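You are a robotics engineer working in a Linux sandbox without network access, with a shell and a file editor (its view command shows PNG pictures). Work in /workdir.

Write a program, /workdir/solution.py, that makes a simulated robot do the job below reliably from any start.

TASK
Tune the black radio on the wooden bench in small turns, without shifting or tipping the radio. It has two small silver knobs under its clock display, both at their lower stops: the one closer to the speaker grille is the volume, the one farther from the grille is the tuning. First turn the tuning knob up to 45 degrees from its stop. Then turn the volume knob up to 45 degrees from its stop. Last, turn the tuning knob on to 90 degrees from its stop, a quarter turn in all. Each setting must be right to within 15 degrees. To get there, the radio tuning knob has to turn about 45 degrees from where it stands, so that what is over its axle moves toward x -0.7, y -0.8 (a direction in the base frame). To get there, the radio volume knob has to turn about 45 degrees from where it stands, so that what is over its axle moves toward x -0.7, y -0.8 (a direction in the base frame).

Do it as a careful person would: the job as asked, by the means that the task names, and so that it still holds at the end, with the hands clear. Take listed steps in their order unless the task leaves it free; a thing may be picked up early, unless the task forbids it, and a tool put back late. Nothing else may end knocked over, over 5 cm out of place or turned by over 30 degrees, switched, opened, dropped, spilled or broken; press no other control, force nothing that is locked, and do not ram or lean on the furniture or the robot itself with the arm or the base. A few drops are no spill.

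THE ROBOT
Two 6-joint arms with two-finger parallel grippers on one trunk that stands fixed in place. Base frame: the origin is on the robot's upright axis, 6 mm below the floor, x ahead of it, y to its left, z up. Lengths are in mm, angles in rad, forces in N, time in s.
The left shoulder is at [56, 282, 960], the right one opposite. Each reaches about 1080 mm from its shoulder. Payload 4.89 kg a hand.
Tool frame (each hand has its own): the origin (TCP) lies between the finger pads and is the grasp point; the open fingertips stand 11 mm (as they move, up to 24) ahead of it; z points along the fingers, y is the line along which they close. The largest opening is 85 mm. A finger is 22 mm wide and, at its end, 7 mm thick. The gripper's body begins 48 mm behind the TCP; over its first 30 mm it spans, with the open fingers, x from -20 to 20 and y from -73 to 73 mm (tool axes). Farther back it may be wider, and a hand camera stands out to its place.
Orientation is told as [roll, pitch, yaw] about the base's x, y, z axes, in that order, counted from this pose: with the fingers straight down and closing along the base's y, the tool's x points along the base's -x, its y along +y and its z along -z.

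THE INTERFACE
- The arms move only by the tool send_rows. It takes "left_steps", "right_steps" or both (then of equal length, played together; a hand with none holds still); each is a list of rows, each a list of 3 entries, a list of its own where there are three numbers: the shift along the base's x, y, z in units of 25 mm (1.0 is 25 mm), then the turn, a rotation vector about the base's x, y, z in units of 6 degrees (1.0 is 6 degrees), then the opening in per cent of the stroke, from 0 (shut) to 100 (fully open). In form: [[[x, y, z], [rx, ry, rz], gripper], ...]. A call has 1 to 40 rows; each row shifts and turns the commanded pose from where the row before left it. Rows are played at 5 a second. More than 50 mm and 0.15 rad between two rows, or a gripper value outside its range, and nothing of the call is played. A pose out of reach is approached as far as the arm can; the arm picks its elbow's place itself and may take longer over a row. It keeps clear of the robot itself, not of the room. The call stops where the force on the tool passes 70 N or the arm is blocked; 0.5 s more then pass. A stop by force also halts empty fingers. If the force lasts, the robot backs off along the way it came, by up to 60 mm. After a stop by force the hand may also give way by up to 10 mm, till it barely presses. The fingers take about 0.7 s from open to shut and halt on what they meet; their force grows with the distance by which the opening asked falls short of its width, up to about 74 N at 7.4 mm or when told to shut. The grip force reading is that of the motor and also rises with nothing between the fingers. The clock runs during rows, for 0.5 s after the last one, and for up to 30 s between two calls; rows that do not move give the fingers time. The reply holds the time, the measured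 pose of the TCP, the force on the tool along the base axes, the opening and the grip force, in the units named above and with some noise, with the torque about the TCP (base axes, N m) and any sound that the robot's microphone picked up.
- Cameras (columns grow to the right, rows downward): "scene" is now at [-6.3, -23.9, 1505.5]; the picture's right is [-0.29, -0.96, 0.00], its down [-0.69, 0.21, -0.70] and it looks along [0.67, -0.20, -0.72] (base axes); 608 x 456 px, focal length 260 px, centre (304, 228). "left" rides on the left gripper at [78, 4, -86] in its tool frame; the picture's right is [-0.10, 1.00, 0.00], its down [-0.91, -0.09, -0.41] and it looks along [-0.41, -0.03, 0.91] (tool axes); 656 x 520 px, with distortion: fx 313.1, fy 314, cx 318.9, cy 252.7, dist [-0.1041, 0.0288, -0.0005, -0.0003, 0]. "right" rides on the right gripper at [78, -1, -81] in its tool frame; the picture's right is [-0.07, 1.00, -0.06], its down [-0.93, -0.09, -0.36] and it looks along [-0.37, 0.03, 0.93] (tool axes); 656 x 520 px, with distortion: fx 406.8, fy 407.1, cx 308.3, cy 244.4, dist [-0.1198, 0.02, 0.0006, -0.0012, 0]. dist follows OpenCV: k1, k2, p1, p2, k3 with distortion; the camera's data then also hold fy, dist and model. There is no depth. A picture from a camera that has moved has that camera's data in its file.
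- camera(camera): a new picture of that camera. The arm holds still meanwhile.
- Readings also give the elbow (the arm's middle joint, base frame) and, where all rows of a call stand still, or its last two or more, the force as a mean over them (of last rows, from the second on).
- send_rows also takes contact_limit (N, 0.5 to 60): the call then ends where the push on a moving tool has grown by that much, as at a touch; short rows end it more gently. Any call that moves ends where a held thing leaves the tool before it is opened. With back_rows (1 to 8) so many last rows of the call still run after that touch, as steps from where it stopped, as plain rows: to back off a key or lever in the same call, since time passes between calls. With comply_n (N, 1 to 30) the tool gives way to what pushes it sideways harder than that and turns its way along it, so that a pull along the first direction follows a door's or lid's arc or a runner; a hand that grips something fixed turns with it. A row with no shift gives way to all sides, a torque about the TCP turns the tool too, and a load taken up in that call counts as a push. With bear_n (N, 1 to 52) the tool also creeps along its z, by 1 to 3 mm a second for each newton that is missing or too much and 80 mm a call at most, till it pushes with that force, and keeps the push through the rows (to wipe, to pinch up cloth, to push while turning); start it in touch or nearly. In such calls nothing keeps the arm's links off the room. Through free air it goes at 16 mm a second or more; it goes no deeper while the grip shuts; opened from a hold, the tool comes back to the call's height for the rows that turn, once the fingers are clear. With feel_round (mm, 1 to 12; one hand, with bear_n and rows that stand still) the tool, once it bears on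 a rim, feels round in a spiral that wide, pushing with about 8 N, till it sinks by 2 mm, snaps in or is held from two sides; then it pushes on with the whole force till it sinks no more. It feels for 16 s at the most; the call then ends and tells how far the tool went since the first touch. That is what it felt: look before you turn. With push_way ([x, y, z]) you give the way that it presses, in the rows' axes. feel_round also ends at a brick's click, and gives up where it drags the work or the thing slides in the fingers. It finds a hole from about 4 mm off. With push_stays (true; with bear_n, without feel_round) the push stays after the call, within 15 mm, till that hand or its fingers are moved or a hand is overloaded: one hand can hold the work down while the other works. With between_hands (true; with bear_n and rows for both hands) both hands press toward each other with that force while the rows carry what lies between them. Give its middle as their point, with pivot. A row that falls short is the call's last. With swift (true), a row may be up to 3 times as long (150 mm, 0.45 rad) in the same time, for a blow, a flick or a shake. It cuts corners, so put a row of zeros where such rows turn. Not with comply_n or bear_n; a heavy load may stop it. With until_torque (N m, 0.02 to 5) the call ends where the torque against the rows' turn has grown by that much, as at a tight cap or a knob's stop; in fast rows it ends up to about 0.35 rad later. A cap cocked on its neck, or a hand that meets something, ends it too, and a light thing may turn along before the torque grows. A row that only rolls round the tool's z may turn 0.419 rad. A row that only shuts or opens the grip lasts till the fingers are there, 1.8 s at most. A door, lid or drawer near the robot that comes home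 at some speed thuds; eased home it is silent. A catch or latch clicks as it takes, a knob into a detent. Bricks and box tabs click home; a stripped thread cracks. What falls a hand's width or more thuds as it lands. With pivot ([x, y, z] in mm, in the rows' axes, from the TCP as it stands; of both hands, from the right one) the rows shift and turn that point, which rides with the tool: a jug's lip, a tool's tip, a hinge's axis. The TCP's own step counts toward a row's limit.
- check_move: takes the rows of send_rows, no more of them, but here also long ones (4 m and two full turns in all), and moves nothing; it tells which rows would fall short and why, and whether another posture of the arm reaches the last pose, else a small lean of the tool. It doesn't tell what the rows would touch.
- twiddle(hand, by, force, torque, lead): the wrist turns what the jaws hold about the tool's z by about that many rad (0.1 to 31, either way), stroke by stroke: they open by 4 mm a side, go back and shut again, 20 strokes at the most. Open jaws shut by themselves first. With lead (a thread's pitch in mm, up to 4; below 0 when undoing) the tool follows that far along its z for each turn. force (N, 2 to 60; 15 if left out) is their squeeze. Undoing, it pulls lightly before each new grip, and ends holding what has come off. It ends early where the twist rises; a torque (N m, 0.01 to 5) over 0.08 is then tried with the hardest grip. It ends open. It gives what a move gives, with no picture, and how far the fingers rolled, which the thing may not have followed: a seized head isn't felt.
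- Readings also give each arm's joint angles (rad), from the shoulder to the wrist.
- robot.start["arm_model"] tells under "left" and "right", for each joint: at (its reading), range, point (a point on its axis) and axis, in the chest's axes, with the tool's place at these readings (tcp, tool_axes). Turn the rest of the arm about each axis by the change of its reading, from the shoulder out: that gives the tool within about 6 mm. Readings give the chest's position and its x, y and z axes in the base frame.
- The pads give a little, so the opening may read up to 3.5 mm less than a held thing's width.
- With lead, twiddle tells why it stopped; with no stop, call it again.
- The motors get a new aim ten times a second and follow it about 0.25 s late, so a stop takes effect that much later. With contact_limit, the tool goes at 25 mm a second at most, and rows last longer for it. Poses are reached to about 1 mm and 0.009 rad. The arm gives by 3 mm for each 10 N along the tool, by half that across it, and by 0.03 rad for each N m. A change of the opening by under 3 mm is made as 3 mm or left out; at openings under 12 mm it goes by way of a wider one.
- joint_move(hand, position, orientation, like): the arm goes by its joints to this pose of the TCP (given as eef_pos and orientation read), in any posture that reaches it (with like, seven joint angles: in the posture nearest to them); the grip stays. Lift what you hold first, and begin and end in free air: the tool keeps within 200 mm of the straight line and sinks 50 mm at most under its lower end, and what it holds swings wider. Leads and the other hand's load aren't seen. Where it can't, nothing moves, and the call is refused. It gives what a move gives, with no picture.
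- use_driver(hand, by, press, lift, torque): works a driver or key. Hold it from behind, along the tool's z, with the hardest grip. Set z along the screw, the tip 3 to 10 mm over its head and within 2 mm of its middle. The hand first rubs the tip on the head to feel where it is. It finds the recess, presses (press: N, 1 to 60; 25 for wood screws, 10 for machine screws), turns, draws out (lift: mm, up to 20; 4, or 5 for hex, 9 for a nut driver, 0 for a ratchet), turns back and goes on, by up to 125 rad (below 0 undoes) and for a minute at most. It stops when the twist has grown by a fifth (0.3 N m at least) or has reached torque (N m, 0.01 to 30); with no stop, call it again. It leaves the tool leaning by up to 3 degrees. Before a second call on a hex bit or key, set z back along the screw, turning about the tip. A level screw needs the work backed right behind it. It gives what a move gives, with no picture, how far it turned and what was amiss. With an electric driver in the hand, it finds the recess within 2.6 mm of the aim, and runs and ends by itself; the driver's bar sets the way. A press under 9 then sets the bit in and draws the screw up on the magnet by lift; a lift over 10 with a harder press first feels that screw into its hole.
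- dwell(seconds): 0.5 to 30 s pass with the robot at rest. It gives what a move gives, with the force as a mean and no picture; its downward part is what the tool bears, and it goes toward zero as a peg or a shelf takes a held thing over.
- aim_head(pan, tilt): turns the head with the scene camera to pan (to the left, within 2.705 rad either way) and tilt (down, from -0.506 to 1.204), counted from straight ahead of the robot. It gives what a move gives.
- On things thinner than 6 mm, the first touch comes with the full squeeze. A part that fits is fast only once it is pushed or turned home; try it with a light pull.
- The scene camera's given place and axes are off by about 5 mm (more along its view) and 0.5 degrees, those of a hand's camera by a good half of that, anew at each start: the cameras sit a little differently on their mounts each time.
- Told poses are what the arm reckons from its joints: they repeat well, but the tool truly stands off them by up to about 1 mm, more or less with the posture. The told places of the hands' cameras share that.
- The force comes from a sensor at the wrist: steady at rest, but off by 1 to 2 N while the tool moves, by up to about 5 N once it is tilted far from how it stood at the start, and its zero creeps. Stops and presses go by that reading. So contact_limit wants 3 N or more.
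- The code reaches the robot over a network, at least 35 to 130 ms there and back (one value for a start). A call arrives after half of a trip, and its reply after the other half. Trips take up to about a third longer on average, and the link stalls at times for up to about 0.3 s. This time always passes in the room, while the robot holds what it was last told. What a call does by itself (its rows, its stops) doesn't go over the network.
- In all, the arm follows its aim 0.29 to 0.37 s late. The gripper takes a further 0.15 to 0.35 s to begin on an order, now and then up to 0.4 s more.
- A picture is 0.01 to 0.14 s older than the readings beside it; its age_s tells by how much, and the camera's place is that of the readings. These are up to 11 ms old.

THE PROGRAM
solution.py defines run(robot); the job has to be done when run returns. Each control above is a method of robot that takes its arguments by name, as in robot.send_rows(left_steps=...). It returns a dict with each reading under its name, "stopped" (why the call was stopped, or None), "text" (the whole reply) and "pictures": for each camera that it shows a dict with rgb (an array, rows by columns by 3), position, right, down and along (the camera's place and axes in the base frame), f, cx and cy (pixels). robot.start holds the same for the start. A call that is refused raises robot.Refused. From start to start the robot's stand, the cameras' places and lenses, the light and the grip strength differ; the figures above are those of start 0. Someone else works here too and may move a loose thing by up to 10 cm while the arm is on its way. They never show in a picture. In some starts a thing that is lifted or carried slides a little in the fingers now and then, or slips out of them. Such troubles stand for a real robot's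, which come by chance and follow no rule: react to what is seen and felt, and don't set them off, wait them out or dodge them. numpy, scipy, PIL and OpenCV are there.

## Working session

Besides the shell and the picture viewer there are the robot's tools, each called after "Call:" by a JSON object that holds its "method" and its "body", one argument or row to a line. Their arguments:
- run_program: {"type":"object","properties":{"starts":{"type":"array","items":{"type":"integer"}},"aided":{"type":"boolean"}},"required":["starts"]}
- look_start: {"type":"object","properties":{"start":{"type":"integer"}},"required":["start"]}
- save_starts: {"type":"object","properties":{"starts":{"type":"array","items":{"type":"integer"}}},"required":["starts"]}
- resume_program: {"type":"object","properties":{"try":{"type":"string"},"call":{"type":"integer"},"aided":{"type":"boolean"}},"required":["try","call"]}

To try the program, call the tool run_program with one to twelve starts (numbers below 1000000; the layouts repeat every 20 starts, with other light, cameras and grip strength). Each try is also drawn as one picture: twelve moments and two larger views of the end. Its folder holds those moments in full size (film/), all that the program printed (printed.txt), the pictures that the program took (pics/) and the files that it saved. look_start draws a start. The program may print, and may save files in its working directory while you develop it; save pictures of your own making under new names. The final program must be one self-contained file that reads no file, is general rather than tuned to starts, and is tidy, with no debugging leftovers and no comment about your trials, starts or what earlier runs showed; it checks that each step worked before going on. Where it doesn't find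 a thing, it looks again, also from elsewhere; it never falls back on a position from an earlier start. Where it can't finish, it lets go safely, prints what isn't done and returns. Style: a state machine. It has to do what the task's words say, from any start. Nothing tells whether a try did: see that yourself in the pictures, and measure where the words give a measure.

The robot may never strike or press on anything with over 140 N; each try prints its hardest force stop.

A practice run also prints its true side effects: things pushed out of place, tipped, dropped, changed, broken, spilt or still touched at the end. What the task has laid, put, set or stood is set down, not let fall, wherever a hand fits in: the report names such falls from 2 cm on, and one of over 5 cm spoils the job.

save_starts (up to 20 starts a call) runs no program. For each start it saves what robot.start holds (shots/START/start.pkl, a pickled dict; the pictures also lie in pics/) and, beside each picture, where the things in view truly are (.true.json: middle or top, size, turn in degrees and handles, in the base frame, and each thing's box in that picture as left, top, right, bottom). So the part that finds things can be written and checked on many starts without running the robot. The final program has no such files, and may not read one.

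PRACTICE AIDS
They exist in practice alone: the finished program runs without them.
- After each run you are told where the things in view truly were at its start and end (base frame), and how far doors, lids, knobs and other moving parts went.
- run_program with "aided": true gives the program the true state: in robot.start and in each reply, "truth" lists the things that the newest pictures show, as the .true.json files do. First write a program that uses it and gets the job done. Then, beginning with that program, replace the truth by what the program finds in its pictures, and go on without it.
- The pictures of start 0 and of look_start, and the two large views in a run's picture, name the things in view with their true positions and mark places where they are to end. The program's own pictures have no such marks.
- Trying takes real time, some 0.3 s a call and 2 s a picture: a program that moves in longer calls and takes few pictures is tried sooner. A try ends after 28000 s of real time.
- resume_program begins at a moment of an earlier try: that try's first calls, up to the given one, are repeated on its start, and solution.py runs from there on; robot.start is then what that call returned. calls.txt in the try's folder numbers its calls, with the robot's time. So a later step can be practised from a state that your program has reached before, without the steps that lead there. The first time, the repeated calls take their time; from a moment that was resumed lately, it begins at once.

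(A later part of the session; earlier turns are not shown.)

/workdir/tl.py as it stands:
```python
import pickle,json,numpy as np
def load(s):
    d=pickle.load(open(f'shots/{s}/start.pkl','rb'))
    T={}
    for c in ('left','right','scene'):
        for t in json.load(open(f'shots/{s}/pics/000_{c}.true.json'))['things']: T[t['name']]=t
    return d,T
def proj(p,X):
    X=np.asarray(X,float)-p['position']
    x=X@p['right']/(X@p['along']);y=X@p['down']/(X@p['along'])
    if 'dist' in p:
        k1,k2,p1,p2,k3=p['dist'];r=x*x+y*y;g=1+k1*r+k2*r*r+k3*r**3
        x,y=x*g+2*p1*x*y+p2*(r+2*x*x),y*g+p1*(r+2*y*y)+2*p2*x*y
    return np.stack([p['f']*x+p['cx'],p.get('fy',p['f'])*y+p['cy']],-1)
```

View /workdir/pics/z.png

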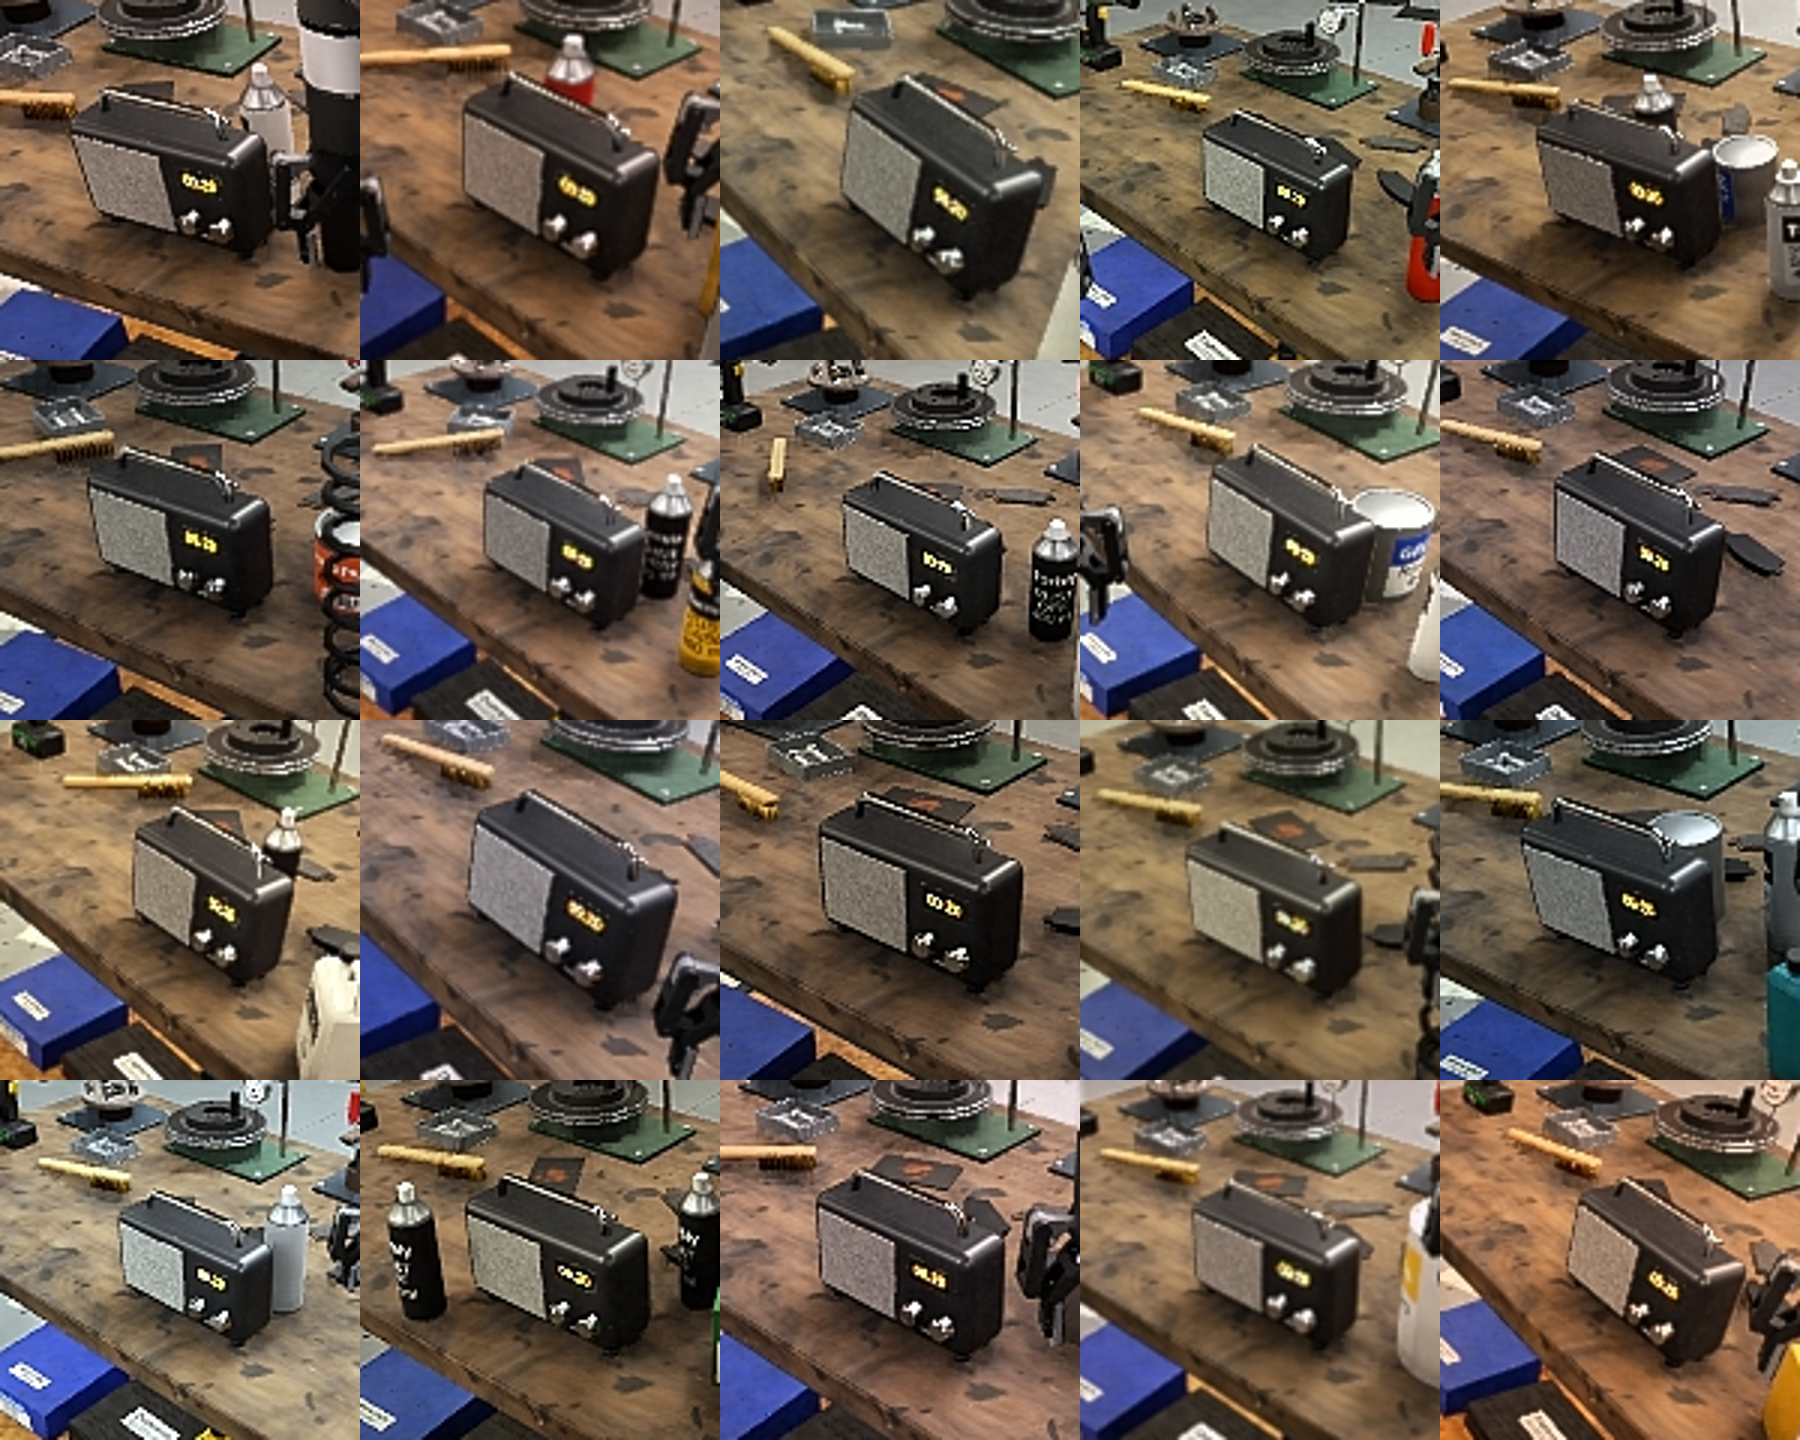

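```bash
cd /workdir; cat > kin.py <<'E'
import numpy as np
from scipy.spatial.transform import Rotation as Rot
from scipy.optimize import least_squares
def fk(m,q,chest=(0,0,960)):
    R=np.eye(3);t=np.zeros(3);pts=[]
    for i in range(7):
        a=np.array(m['axis'][i]);p=np.array(m['point'][i])
        pts.append(R@p+t+chest)
        if np.linalg.norm(a)<.5: continue
        Ri=Rot.from_rotvec(a/np.linalg.norm(a)*(q[i]-m['at'][i])).as_matrix()
        t=t+R@(p-Ri@p);R=R@Ri
    return R@m['tcp']+t+chest,R@np.array(m['tool_axes']).T,np.array(pts)
def ik(m,p,R,q0):
    def f(q):
        a,B,_=fk(m,q);return np.r_[a-p,300*Rot.from_matrix(B@R.T).as_rotvec(),q[2]]
    r=least_squares(f,q0);return r.x,r.cost
def level(az,down=0,roll=0):
    z=np.array([np.cos(az)*np.cos(down),np.sin(az)*np.cos(down),-np.sin(down)])
    y=np.array([np.sin(az),-np.cos(az),0]);x=np.cross(y,z)
    return np.c_[x,y,z]@Rot.from_rotvec([0,0,roll]).as_matrix()
E
python3 -c "
from tl import *;from kin import *
np.set_printoptions(precision=2,suppress=True,linewidth=150)
for s in (0,5,10,17,15):
    d,T=load(s);m=d['arm_model']['left'];k=T['radio tuning knob'];a=np.array(k['axis']);az=np.arctan2(a[1],a[0])
    for back,up,dn in ((250,100,.3),(100,0,0),(0,0,0)):
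        p=np.array(k['centre'])-a*back+[0,0,up]
        q,c=ik(m,p,level(az,dn),np.array([0.2,.4,0,1.6,.4,-.8,0]))
        print(s,back,q,round(c,3),fk(m,q)[2][3:].round().tolist())
        if back==250:
            q0=np.array(m['at'])
            print('   path',[fk(m,q0+(q-q0)*t)[0].round().tolist() for t in np.linspace(0,1,7)])
d,T=load(0);p=d['pictures']['scene']
for u,v in ((120,163),(300,224),(470,280)):
    r=p['along']+p['right']*(u-304)/p['f']+p['down']*(v-228)/p['f'];print(p['position']+r*(886-p['position'][2])/r[2])
"
```

```text
0 250 [ 0.02  0.28  0.    1.72  0.04 -0.91 -0.25] 0.0 [[175.0, 411.0, 1369.0], [532.0, 404.0, 1206.0], [529.0, 277.0, 1206.0], [564.0, 215.0, 1084.0]]
   path [[626.0, 268.0, 1092.0], [550.0, 174.0, 1071.0], [506.0, 96.0, 1100.0], [517.0, 45.0, 1142.0], [572.0, 33.0, 1157.0], [635.0, 60.0, 1120.0], [666.0, 125.0, 1042.0]]
0 100 [ 0.18  0.68  0.    1.58  0.69 -1.03 -0.  ] 0.0 [[321.0, 365.0, 1291.0], [619.0, 311.0, 1042.0], [596.0, 186.0, 1042.0], [671.0, 120.0, 942.0]]
0 0 [ 0.26  0.87  0.    1.21  0.51 -1.11 -0.  ] 0.0 [[373.0, 330.0, 1233.0], [704.0, 243.0, 1042.0], [671.0, 120.0, 1042.0], [746.0, 54.0, 942.0]]
5 250 [ 0.05  0.45 -0.    1.52 -0.01 -0.86 -0.27] 0.0 [[244.0, 403.0, 1343.0], [605.0, 384.0, 1192.0], [598.0, 257.0, 1192.0], [626.0, 190.0, 1070.0]]
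   path [[534.0, 169.0, 1154.0], [473.0, 100.0, 1122.0], [448.0, 38.0, 1140.0], [482.0, -6.0, 1170.0], [564.0, -16.0, 1171.0], [658.0, 17.0, 1121.0], [720.0, 92.0, 1028.0]]
5 100 [ 0.21  0.83 -0.    1.34  0.6  -0.97 -0.  ] 0.0 [[364.0, 349.0, 1248.0], [682.0, 283.0, 1028.0], [656.0, 159.0, 1028.0], [725.0, 87.0, 928.0]]
5 0 [ 0.28  1.04 -0.    0.91  0.38 -1.05 -0.  ] 0.0 [[411.0, 310.0, 1174.0], [760.0, 209.0, 1028.0], [725.0, 87.0, 1028.0], [794.0, 15.0, 928.0]]
10 250 [-0.2   0.21  0.    1.84  0.01 -0.72 -0.36] 0.0 [[146.0, 430.0, 1376.0], [488.0, 498.0, 1197.0], [513.0, 374.0, 1197.0], [542.0, 303.0, 1078.0]]
   path [[543.0, 337.0, 1090.0], [489.0, 246.0, 1066.0], [463.0, 171.0, 1090.0], [486.0, 126.0, 1129.0], [547.0, 121.0, 1143.0], [613.0, 153.0, 1111.0], [645.0, 214.0, 1036.0]]
10 100 [ 0.02  0.6  -0.    1.75  0.78 -0.89 -0.  ] 0.0 [[299.0, 408.0, 1311.0], [578.0, 401.0, 1036.0], [575.0, 274.0, 1036.0], [651.0, 209.0, 936.0]]
10 0 [ 0.13  0.77  0.    1.43  0.63 -0.99 -0.  ] 0.0 [[352.0, 376.0, 1266.0], [667.0, 335.0, 1036.0], [651.0, 209.0, 1036.0], [727.0, 144.0, 936.0]]
17 250 [ 0.15  0.4  -0.    1.59  0.03 -0.88 -0.26] 0.0 [[222.0, 388.0, 1352.0], [576.0, 334.0, 1193.0], [557.0, 209.0, 1193.0], [580.0, 141.0, 1071.0]]
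   path [[517.0, 217.0, 1067.0], [452.0, 129.0, 1052.0], [420.0, 52.0, 1086.0], [446.0, -4.0, 1131.0], [519.0, -29.0, 1146.0], [607.0, -16.0, 1110.0], [667.0, 37.0, 1029.0]]
17 100 [ 0.3   0.79  0.    1.42  0.63 -1.    0.  ] 0.0 [[345.0, 323.0, 1261.0], [646.0, 228.0, 1029.0], [608.0, 107.0, 1029.0], [672.0, 30.0, 929.0]]
17 0 [ 0.38  1.    0.    1.    0.43 -1.07  0.  ] 0.0 [[388.0, 281.0, 1191.0], [720.0, 148.0, 1029.0], [672.0, 30.0, 1029.0], [736.0, -47.0, 929.0]]
15 250 [-0.01  0.21  0.    1.85  0.08 -0.82 -0.29] 0.0 [[148.0, 413.0, 1376.0], [494.0, 415.0, 1190.0], [494.0, 288.0, 1190.0], [522.0, 220.0, 1069.0]]
   path [[502.0, 250.0, 1145.0], [440.0, 166.0, 1112.0], [410.0, 94.0, 1128.0], [433.0, 46.0, 1158.0], [500.0, 34.0, 1162.0], [575.0, 61.0, 1116.0], [618.0, 124.0, 1027.0]]
15 100 [ 0.19  0.63  0.    1.73  0.78 -0.97  0.  ] 0.0 [[304.0, 366.0, 1304.0], [577.0, 314.0, 1027.0], [553.0, 189.0, 1027.0], [624.0, 118.0, 927.0]]
15 0 [ 0.28  0.8   0.    1.39  0.62 -1.07  0.  ] 0.0 [[352.0, 328.0, 1255.0], [659.0, 240.0, 1027.0], [624.0, 118.0, 1027.0], [695.0, 47.0, 927.0]]
[1190.28  463.81  886.  ]
[ 594.54 -190.63  886.  ]
[ 245.  -583.1  886. ]
```

```bash
cd /workdir; cat > solution.py <<'E'
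import numpy as np, pickle
from scipy.spatial.transform import Rotation as Rot
R0=np.diag([-1.,1,-1])
def level(az,down=0,roll=0):
    z=np.array([np.cos(az)*np.cos(down),np.sin(az)*np.cos(down),-np.sin(down)])
    y=np.array([np.sin(az),-np.cos(az),0]);x=np.cross(y,z)
    return np.c_[x,y,z]@Rot.from_rotvec([0,0,roll]).as_matrix()
def run(robot):
    st={'r':robot.start}; log=[]
    T={t['name']:t for t in robot.start['truth']} if isinstance(robot.start['truth'],list) else {t['name']:t for t in robot.start['truth']['things']}
    def pose():
        r=st['r'];return np.array(r['left_eef_pos']),Rot.from_euler('xyz',r['left_orientation']).as_matrix()@R0
    def go(p,R,g,**k):
        p0,Ra=pose();d=p-p0;w=Rot.from_matrix(R@Ra.T).as_rotvec()
        n=int(max(2,np.ceil(np.linalg.norm(d)/20),np.ceil(np.linalg.norm(w)/.1)))
        st['r']=r=robot.send_rows(left_steps=[[list(d/n/25),list(np.degrees(w)/n/6),g]]*n+[[[0,0,0],[0,0,0],g]]*2,**k)
        p1,R1=pose();print('err',(p1-p).round(1),Rot.from_matrix(R1@R.T).as_rotvec().round(4),list(r['pictures']),r['stopped'])
        return r
    def shot():
        r=robot.camera(camera='left');log.append(r);st['r']=r
    k=T['radio tuning knob'];v=T['radio volume knob'];a=np.array(k['axis']);a/=np.linalg.norm(a);az=np.arctan2(a[1],a[0])
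    K=np.array(k['centre']);V=np.array(v['centre']);up=np.array([0,0,1.])
    R=level(az,0.0)
    r=robot.joint_move(hand='left',position=list(V-a*280+up*100),orientation=list(Rot.from_matrix(R@R0).as_euler('xyz')),like=[0,.4,0,1.8,.5,-.8,0])
    st['r']=r;print(r['text'])
    shot();print(st['r']['text'])
    r=go(V-a*150+up*30,level(az),50);print(r['text']);shot()
    go(K-a*80,level(az),50);shot()
    go(K-a*50,level(az),50);shot()
    go(K-a*50,level(az,0,-.4),50);shot()
    go(K-a*50,level(az,0,.4),50);shot()
    go(V-a*50,level(az),50);shot()
    go(V-a*50,level(az),30);shot()
    go(V-a*50,level(az),0);shot()
    go(V-a*150,level(az),100);shot()
    pickle.dump((T,log),open('log.pkl','wb'))
E
```

```text
(no output)
```

Call:
{"method": "run_program", "body": {
  "starts": [0,16],
  "aided": true
}}

```text
start 0: the program crashed; ended at 4 s after 2 calls; force stops 0; side effects: none; picture: runs/002_start0/film.png
truly, at the start (base frame, mm): radio tuning knob middle [853.0, -40.0, 942.0], turned to 0.0 degrees (shut 0.0, open 270.0); radio volume knob middle [884.0, -4.0, 942.0], turned to 0.0 degrees (shut 0.0, open 270.0); rust off can middle [823.0, -193.0, 983.0], turned 107.0 degrees; paste brush middle [803.0, -388.0, 892.0], turned -118.0 degrees; radio middle [956.0, 1.0, 982.0], turned -131.0 degrees
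truly, at the end (base frame, mm): radio tuning knob middle [853.0, -40.0, 942.0], turned to 0.0 degrees (shut 0.0, open 270.0); radio volume knob middle [884.0, -4.0, 942.0], turned to 0.0 degrees (shut 0.0, open 270.0); rust off can middle [823.0, -193.0, 983.0], turned 107.0 degrees; radio middle [956.0, 1.0, 982.0], turned -131.0 degrees; paste brush middle [803.0, -388.0, 892.0], turned -118.0 degrees
truly, parts that move: radio tuning knob turns from 0 (shut) to 270 (open) degrees: 0 at the start, 0 to 0 on the way, 0 at the end; radio volume knob turns from 0 (shut) to 270 (open) degrees: 0 at the start, 0 to 0 on the way, 0 at the end
<frozen runpy>:88: UserWarning: Gimbal lock detected. Setting third angle to zero since it is not possible to uniquely determine all angles.
clock: 3.4
left_eef_pos: [673.8, 180.8, 1042.0]
left_orientation: [-2.271, 1.569, 0.149]
left_wrist_force: [4.1, -1.7, 3.0]
left_torque: [0.19, 0.35, -0.26]
left_gripper_width: 85.2
left_grasp_force: 0.0
left_joint angles: [-0.129, 0.241, 0.0, 1.96, 0.634, -0.719, 0.0]
left_elbow: [162.1, 426.0, 1372.9]
right_eef_pos: [539.9, -150.1, 1113.3]
right_orientation: [0.0, 0.0, 0.0]
right_wrist_force: [-0.4, -0.1, -0.1]
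right_torque: [0.03, -0.05, 0.01]
right_gripper_width: 85.2
right_grasp_force: 0.0
right_joint angles: [0.267, 0.101, 0.0, 1.539, 1.639, 1.571, 0.267]
right_elbow: [100.1, -402.1, 1383.0]
chest position: [0.0, -0.0, 960.0]
chest axes: [[1.0, 0.0, 0.0], [0.0, 1.0, 0.0], [0.0, 0.0, 1.0]]
head pan, tilt: [-0.291, 0.798]
taken
Traceback (most recent call last):
  File "solution.py", line 27, in run
    r=go(V-a*150+up*30,level(az),50);print(r['text']);shot()
  File "solution.py", line 14, in go
    p0,Ra=pose();d=p-p0;w=Rot.from_matrix(R@Ra.T).as_rotvec()
          ~~~~^^
  File "solution.py", line 12, in pose
    r=st['r'];return np.array(r['left_eef_pos']),Rot.from_euler('xyz',r['left_orientation']).as_matrix()@R0
                              ~^^^^^^^^^^^^^^^^
KeyError: 'left_eef_pos'

start 16: the program crashed; ended at 3 s after 2 calls; force stops 0; side effects: none; picture: runs/002_start16/film.png
truly, at the start (base frame, mm): radio tuning knob middle [835.0, 49.0, 933.0], turned to 0.0 degrees (shut 0.0, open 270.0); radio volume knob middle [865.0, 85.0, 933.0], turned to 0.0 degrees (shut 0.0, open 270.0); oil filter box middle [814.0, -149.0, 932.0], turned -104.0 degrees; paste brush middle [827.0, -287.0, 884.0], turned -146.0 degrees; rust off can middle [963.0, 272.0, 972.0], turned -145.0 degrees; radio middle [938.0, 91.0, 973.0], turned -130.0 degrees; rust off can middle [959.0, -98.0, 972.0], turned -163.0 degrees
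truly, at the end (base frame, mm): radio tuning knob middle [835.0, 49.0, 933.0], turned to 0.0 degrees (shut 0.0, open 270.0); radio volume knob middle [865.0, 85.0, 933.0], turned to 0.0 degrees (shut 0.0, open 270.0); oil filter box middle [814.0, -149.0, 932.0], turned -104.0 degrees; rust off can middle [963.0, 272.0, 972.0], turned -145.0 degrees; radio middle [938.0, 91.0, 973.0], turned -130.0 degrees; paste brush middle [827.0, -287.0, 884.0], turned -146.0 degrees; rust off can middle [959.0, -98.0, 972.0], turned -163.0 degrees
truly, parts that move: radio tuning knob turns from 0 (shut) to 270 (open) degrees: 0 at the start, 0 to 0 on the way, 0 at the end; radio volume knob turns from 0 (shut) to 270 (open) degrees: 0 at the start, 0 to 0 on the way, 0 at the end
<frozen runpy>:88: UserWarning: Gimbal lock detected. Setting third angle to zero since it is not possible to uniquely determine all angles.
clock: 3.3
left_eef_pos: [652.6, 267.0, 1032.5]
left_orientation: [-2.473, 1.569, -0.042]
left_wrist_force: [4.2, 0.6, -0.1]
left_torque: [0.08, -0.03, -0.36]
left_gripper_width: 85.1
left_grasp_force: 0.0
left_joint angles: [-0.346, 0.19, 0.0, 2.056, 0.679, -0.515, 0.002]
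left_elbow: [138.0, 440.9, 1376.9]
right_eef_pos: [561.6, -193.4, 1092.0]
right_orientation: [0.0, 0.0, -0.002]
right_wrist_force: [-0.1, 0.3, 0.3]
right_torque: [-0.04, -0.02, -0.02]
right_gripper_width: 85.1
right_grasp_force: 0.1
right_joint angles: [0.178, 0.105, 0.0, 1.59, 1.695, 1.571, 0.18]
right_elbow: [103.0, -405.0, 1383.1]
chest position: [0.0, -0.1, 959.9]
chest axes: [[1.0, 0.0, 0.0], [0.0, 1.0, 0.0], [0.0, 0.0, 1.0]]
head pan, tilt: [-0.077, 0.45]
taken
Traceback (most recent call last):
  File "solution.py", line 27, in run
    r=go(V-a*150+up*30,level(az),50);print(r['text']);shot()
  File "solution.py", line 14, in go
    p0,Ra=pose();d=p-p0;w=Rot.from_matrix(R@Ra.T).as_rotvec()
          ~~~~^^
  File "solution.py", line 12, in pose
    r=st['r'];return np.array(r['left_eef_pos']),Rot.from_euler('xyz',r['left_orientation']).as_matrix()@R0
                              ~^^^^^^^^^^^^^^^^
KeyError: 'left_eef_pos'
```

```bash
cd /workdir; sed -i "s/r=robot.camera(camera='left');log.append(r);st\['r'\]=r/r=robot.camera(camera='left');log.append(({k:v for k,v in st['r'].items() if k!='pictures'},r))/" solution.py; sed -i "s/;print(st\['r'\]\['text'\])//; s/st\['r'\]=r;print(r\['text'\])/st['r']=r/" solution.py
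```

```text
(no output)
```

Call:
{"method": "run_program", "body": {
  "starts": [0,16],
  "aided": true
}}

```text
start 0: the program ran to its end; ended at 22 s after 20 calls; force stops 0; side effects: none; picture: runs/003_start0/film.png
truly, at the start (base frame, mm): radio tuning knob middle [853.0, -40.0, 942.0], turned to 0.0 degrees (shut 0.0, open 270.0); radio volume knob middle [884.0, -4.0, 942.0], turned to 0.0 degrees (shut 0.0, open 270.0); rust off can middle [823.0, -193.0, 983.0], turned 107.0 degrees; paste brush middle [803.0, -388.0, 892.0], turned -118.0 degrees; radio middle [956.0, 1.0, 982.0], turned -131.0 degrees
truly, at the end (base frame, mm): radio tuning knob middle [853.0, -40.0, 942.0], turned to 0.0 degrees (shut 0.0, open 270.0); radio volume knob middle [884.0, -4.0, 942.0], turned to 0.0 degrees (shut 0.0, open 270.0); radio middle [956.0, 1.0, 982.0], turned -131.0 degrees; rust off can middle [823.0, -193.0, 983.0], turned 107.0 degrees; contact can middle [994.0, -130.0, 983.0], turned 143.0 degrees; paste brush middle [803.0, -388.0, 892.0], turned -118.0 degrees; brake pad middle [1019.0, -266.0, 894.0], turned -131.0 degrees
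truly, parts that move: radio tuning knob turns from 0 (shut) to 270 (open) degrees: 0 at the start, 0 to 0 on the way, 0 at the end; radio volume knob turns from 0 (shut) to 270 (open) degrees: 0 at the start, 0 to 0 on the way, 0 at the end
<frozen runpy>:88: UserWarning: Gimbal lock detected. Setting third angle to zero since it is not possible to uniquely determine all angles.
err [-0.1 -0.2 -0.6] [ 0.0013 -0.0036 -0.0009] [] None
clock: 6.2
left_eef_pos: [771.3, 94.9, 971.4]
left_orientation: [-2.065, 1.567, 0.354]
left_wrist_force: [4.5, -1.2, 2.8]
left_mean force: [4.54, -1.26, 2.85]
left_torque: [0.18, 0.35, -0.36]
left_gripper_width: 42.5
left_grasp_force: 0.0
left_joint angles: [0.058, 0.578, 0.0, 1.669, 0.677, -0.904, -0.002]
left_elbow: [290.9, 400.0, 1316.0]
right_eef_pos: [540.0, -150.2, 1113.3]
right_orientation: [0.0, 0.0, -0.002]
right_wrist_force: [-0.2, 0.0, -0.2]
right_mean force: [-0.22, -0.01, -0.19]
right_torque: [0.01, -0.02, -0.01]
right_gripper_width: 85.2
right_grasp_force: 0.1
right_joint angles: [0.267, 0.101, 0.0, 1.539, 1.639, 1.571, 0.267]
right_elbow: [100.1, -402.1, 1383.0]
left joints allow a turn about the tool's z of: [2.967, -2.967]
chest position: [0.0, -0.0, 960.0]
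chest axes: [[1.0, 0.0, 0.0], [0.0, 1.0, 0.0], [0.0, 0.0, 1.0]]
head pan, tilt: [-0.291, 0.798]
err [-0.3  0.1  0.2] [-0.0049  0.0073  0.0042] [] None
err [ 0.2  0.5 -0.5] [ 0.0043 -0.0039 -0.0079] [] None
err [-0.3 -0.4  0.4] [-0.0024  0.003   0.0061] [] None
err [ 0.4 -0.   0.6] [0.0026 0.0002 0.0024] [] None
err [-0.6 -0.1 -0.2] [ 0.0018 -0.0001 -0.0009] [] None
err [ 0.1 -0.4 -0.2] [ 0.0018 -0.0001 -0.0009] [] None
err [0.5 0.8 0.9] [-0.0064  0.0024 -0.0008] [] None
err [-0.7  0.1 -0.3] [0.0017 0.0006 0.0001] [] None

start 16: the program ran to its end; ended at 23 s after 20 calls; force stops 0; side effects: none; picture: runs/003_start16/film.png
truly, at the start (base frame, mm): radio tuning knob middle [835.0, 49.0, 933.0], turned to 0.0 degrees (shut 0.0, open 270.0); radio volume knob middle [865.0, 85.0, 933.0], turned to 0.0 degrees (shut 0.0, open 270.0); oil filter box middle [814.0, -149.0, 932.0], turned -104.0 degrees; paste brush middle [827.0, -287.0, 884.0], turned -146.0 degrees; rust off can middle [963.0, 272.0, 972.0], turned -145.0 degrees; radio middle [938.0, 91.0, 973.0], turned -130.0 degrees; rust off can middle [959.0, -98.0, 972.0], turned -163.0 degrees
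truly, at the end (base frame, mm): radio tuning knob middle [835.0, 49.0, 933.0], turned to 0.0 degrees (shut 0.0, open 270.0); radio volume knob middle [865.0, 85.0, 933.0], turned to 0.0 degrees (shut 0.0, open 270.0); radio middle [938.0, 91.0, 973.0], turned -130.0 degrees; rust off can middle [963.0, 272.0, 972.0], turned -145.0 degrees; oil filter box middle [814.0, -149.0, 932.0], turned -104.0 degrees; paste brush middle [827.0, -287.0, 884.0], turned -146.0 degrees; rust off can middle [959.0, -98.0, 972.0], turned -163.0 degrees; brake pad middle [1084.0, 30.0, 885.0], turned -136.0 degrees; brake pad middle [1048.0, -111.0, 885.0], turned -116.0 degrees
truly, parts that move: radio tuning knob turns from 0 (shut) to 270 (open) degrees: 0 at the start, 0 to 0 on the way, 0 at the end; radio volume knob turns from 0 (shut) to 270 (open) degrees: 0 at the start, 0 to 0 on the way, 0 at the end
<frozen runpy>:88: UserWarning: Gimbal lock detected. Setting third angle to zero since it is not possible to uniquely determine all angles.
err [-0.7 -0.3 -0.1] [-0.      0.0002 -0.0001] [] None
clock: 6.1
left_eef_pos: [750.3, 182.2, 962.9]
left_orientation: [-2.197, 1.571, 0.237]
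left_wrist_force: [4.0, 1.3, -0.5]
left_mean force: [4.5, 0.83, -0.65]
left_torque: [0.04, -0.05, -0.43]
left_gripper_width: 42.9
left_grasp_force: 0.0
left_joint angles: [-0.106, 0.513, 0.0, 1.81, 0.752, -0.757, 0.0]
left_elbow: [268.0, 435.2, 1329.9]
right_eef_pos: [561.6, -193.5, 1092.0]
right_orientation: [0.0, 0.0, -0.002]
right_wrist_force: [-0.1, 0.2, 0.5]
right_mean force: [-0.24, 0.22, 0.38]
right_torque: [-0.03, -0.02, -0.01]
right_gripper_width: 85.1
right_grasp_force: 0.0
right_joint angles: [0.178, 0.105, 0.0, 1.59, 1.695, 1.571, 0.18]
right_elbow: [103.0, -405.0, 1383.1]
left joints allow a turn about the tool's z of: [2.967, -2.967]
chest position: [0.0, -0.1, 959.9]
chest axes: [[1.0, 0.0, 0.0], [0.0, 1.0, 0.0], [0.0, 0.0, 1.0]]
head pan, tilt: [-0.077, 0.45]
err [0.3 0.1 0.1] [-0.0002  0.0001 -0.0001] [] None
err [-0.   0.3  0.2] [-0.0002  0.0001  0.0009] [] None
err [-0.2 -0.5 -0.2] [-0.0014 -0.0004 -0.0026] [] None
err [-0.   0.5 -0.1] [ 0.0005  0.004  -0.0034] [] None
err [-0.   0.3 -0.4] [ 0.0011 -0.0067 -0.0001] [] None
err [-0.1  0.2 -0.2] [0.0014 0.0011 0.0029] [] None
err [-0.  -0.2  0.6] [0.0014 0.0011 0.0029] [] None
err [ 0.5  0.3 -0.2] [ 0.0003  0.0008 -0.0041] [] None
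```

```bash
cd /workdir; ls runs/003_start0 runs/003_start0/pics; python3 -c "
import pickle
from PIL import Image
T,log=pickle.load(open('runs/003_start0/log.pkl','rb'))
print(log[0][1].keys())
im=Image.new('RGB',(656*3,520*3))
for i,j in enumerate([0,1,2,3,4,5,6,7,8]): im.paste(Image.fromarray(log[j][1]['pictures']['left']['rgb']),(656*(i%3),520*(i//3)))
im.save('pics/e.png')
print([l[0]['left_gripper_width'] for l in log])
"
```

```text
runs/003_start0:
calls.txt
film
film.png
log.pkl
pics
printed.txt
solution.py

runs/003_start0/pics:
000_left.json
000_left.png
000_right.json
000_right.png
000_scene.json
000_scene.png
002_left.json
002_left.png
005_left.json
005_left.png
007_left.json
007_left.png
009_left.json
009_left.png
012_left.json
012_left.png
014_left.json
014_left.png
017_left.json
017_left.png
019_left.json
019_left.png
021_left.json
021_left.png
024_left.json
024_left.png
dict_keys(['stopped', 'text', 'taken', 'truth', 'pictures'])
[85.2, 42.5, 42.5, 42.5, 42.5, 42.5, 42.5, 25.5, 0.0, 85.2]
```

View /workdir/pics/e.png

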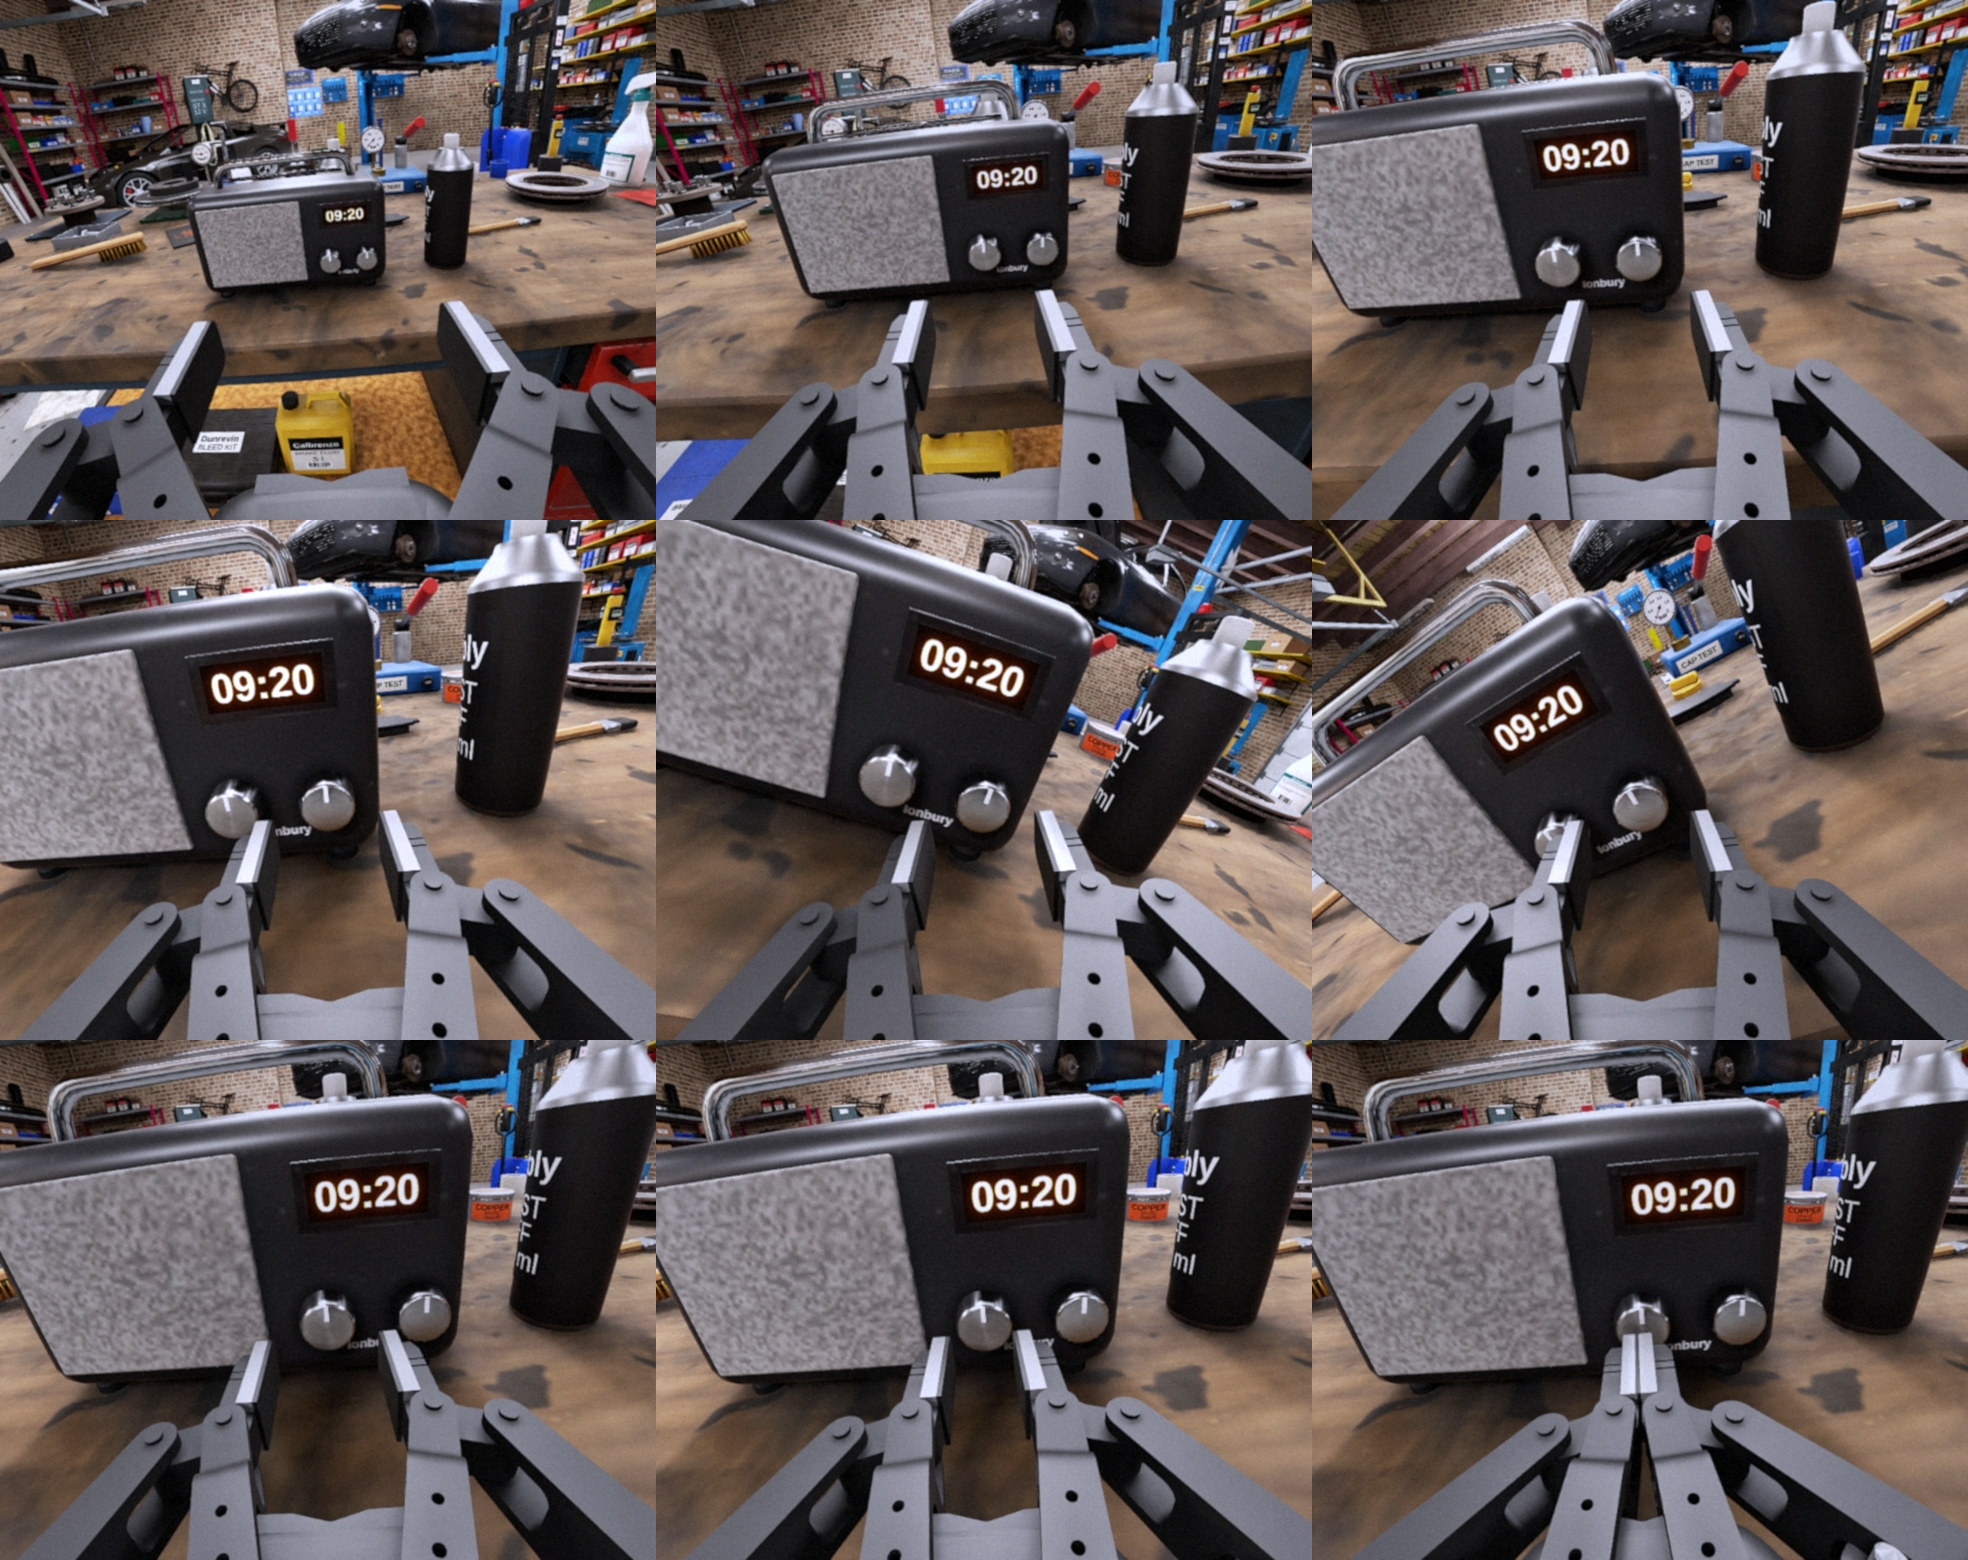

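View /workdir/runs/003_start0/film.png

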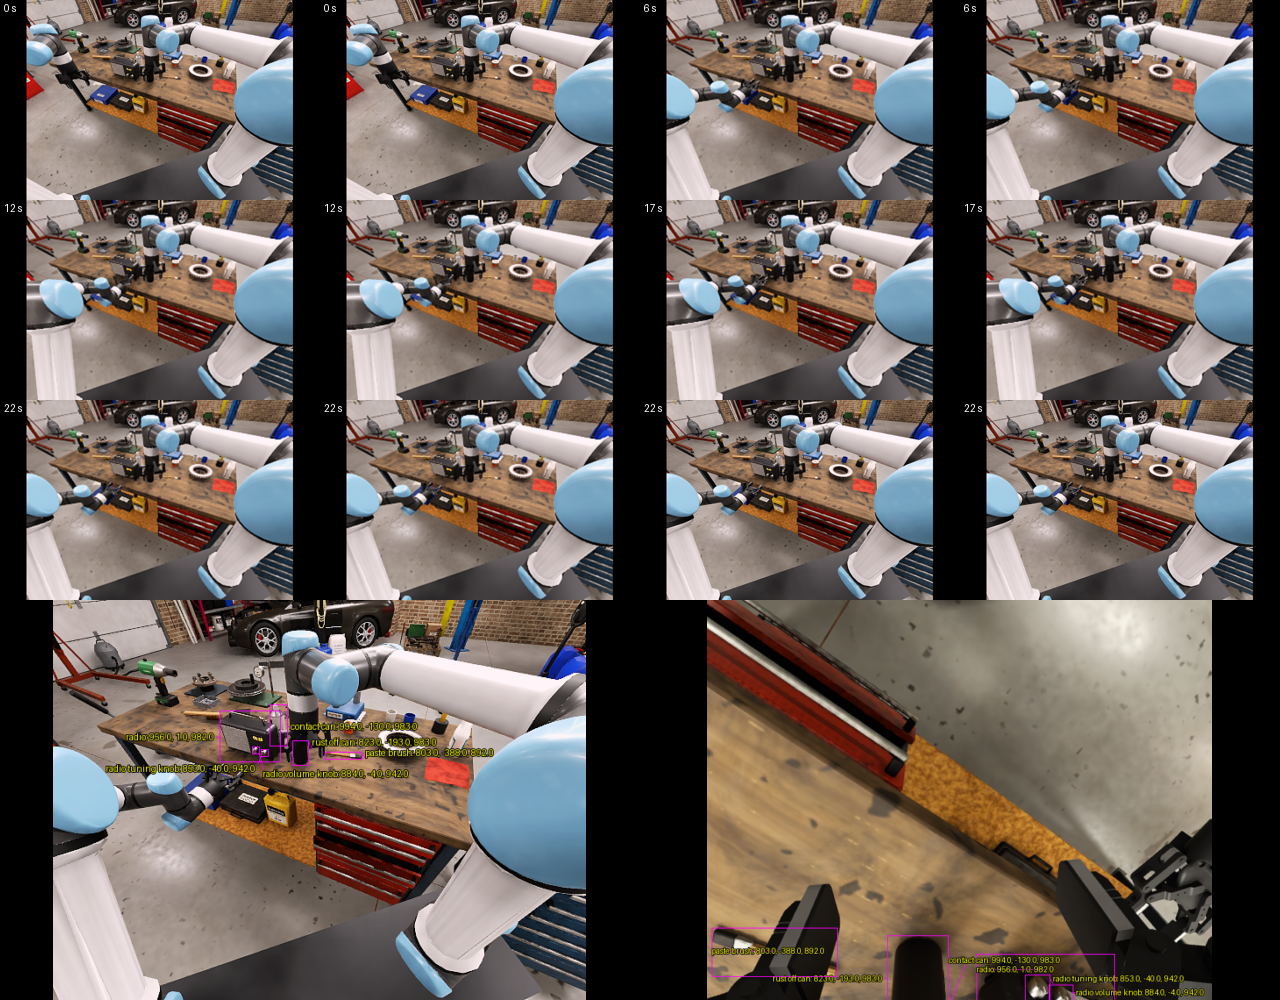

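```bash
cd /workdir; cat > rect.py <<'E'
import pickle,cv2,numpy as np
from tl import proj
from PIL import Image
rows=[]
for run in ('003_start0','003_start16'):
    T,log=pickle.load(open(f'runs/{run}/log.pkl','rb'))
    k=T['radio tuning knob'];v=T['radio volume knob'];a=np.array(k['axis']);a/=np.linalg.norm(a)
    M=(np.array(k['pivot'])+v['pivot'])/2;rt=np.array([a[1],-a[0],0]);up=np.array([0,0,1.])
    p=log[1][1]['pictures']['left']
    U,V=np.meshgrid(np.arange(-230,70,1/3),np.arange(110,-60,-1/3))
    m=proj(p,M+U[...,None]*rt+V[...,None]*up).astype(np.float32)
    A=cv2.remap(p['rgb'],m,None,cv2.INTER_CUBIC)
    p=log[6][1]['pictures']['left']
    U,V=np.meshgrid(np.arange(-45,45,.1),np.arange(25.5,-25.5,-.1))
    m=proj(p,M-a*17+U[...,None]*rt+V[...,None]*up).astype(np.float32)
    B=cv2.remap(p['rgb'],m,None,cv2.INTER_CUBIC)
    rows.append(np.hstack([A[:510],B[:510]]))
Image.fromarray(np.vstack(rows)).save('pics/r.png')
E
python3 rect.py
```

```text
(no output)
```

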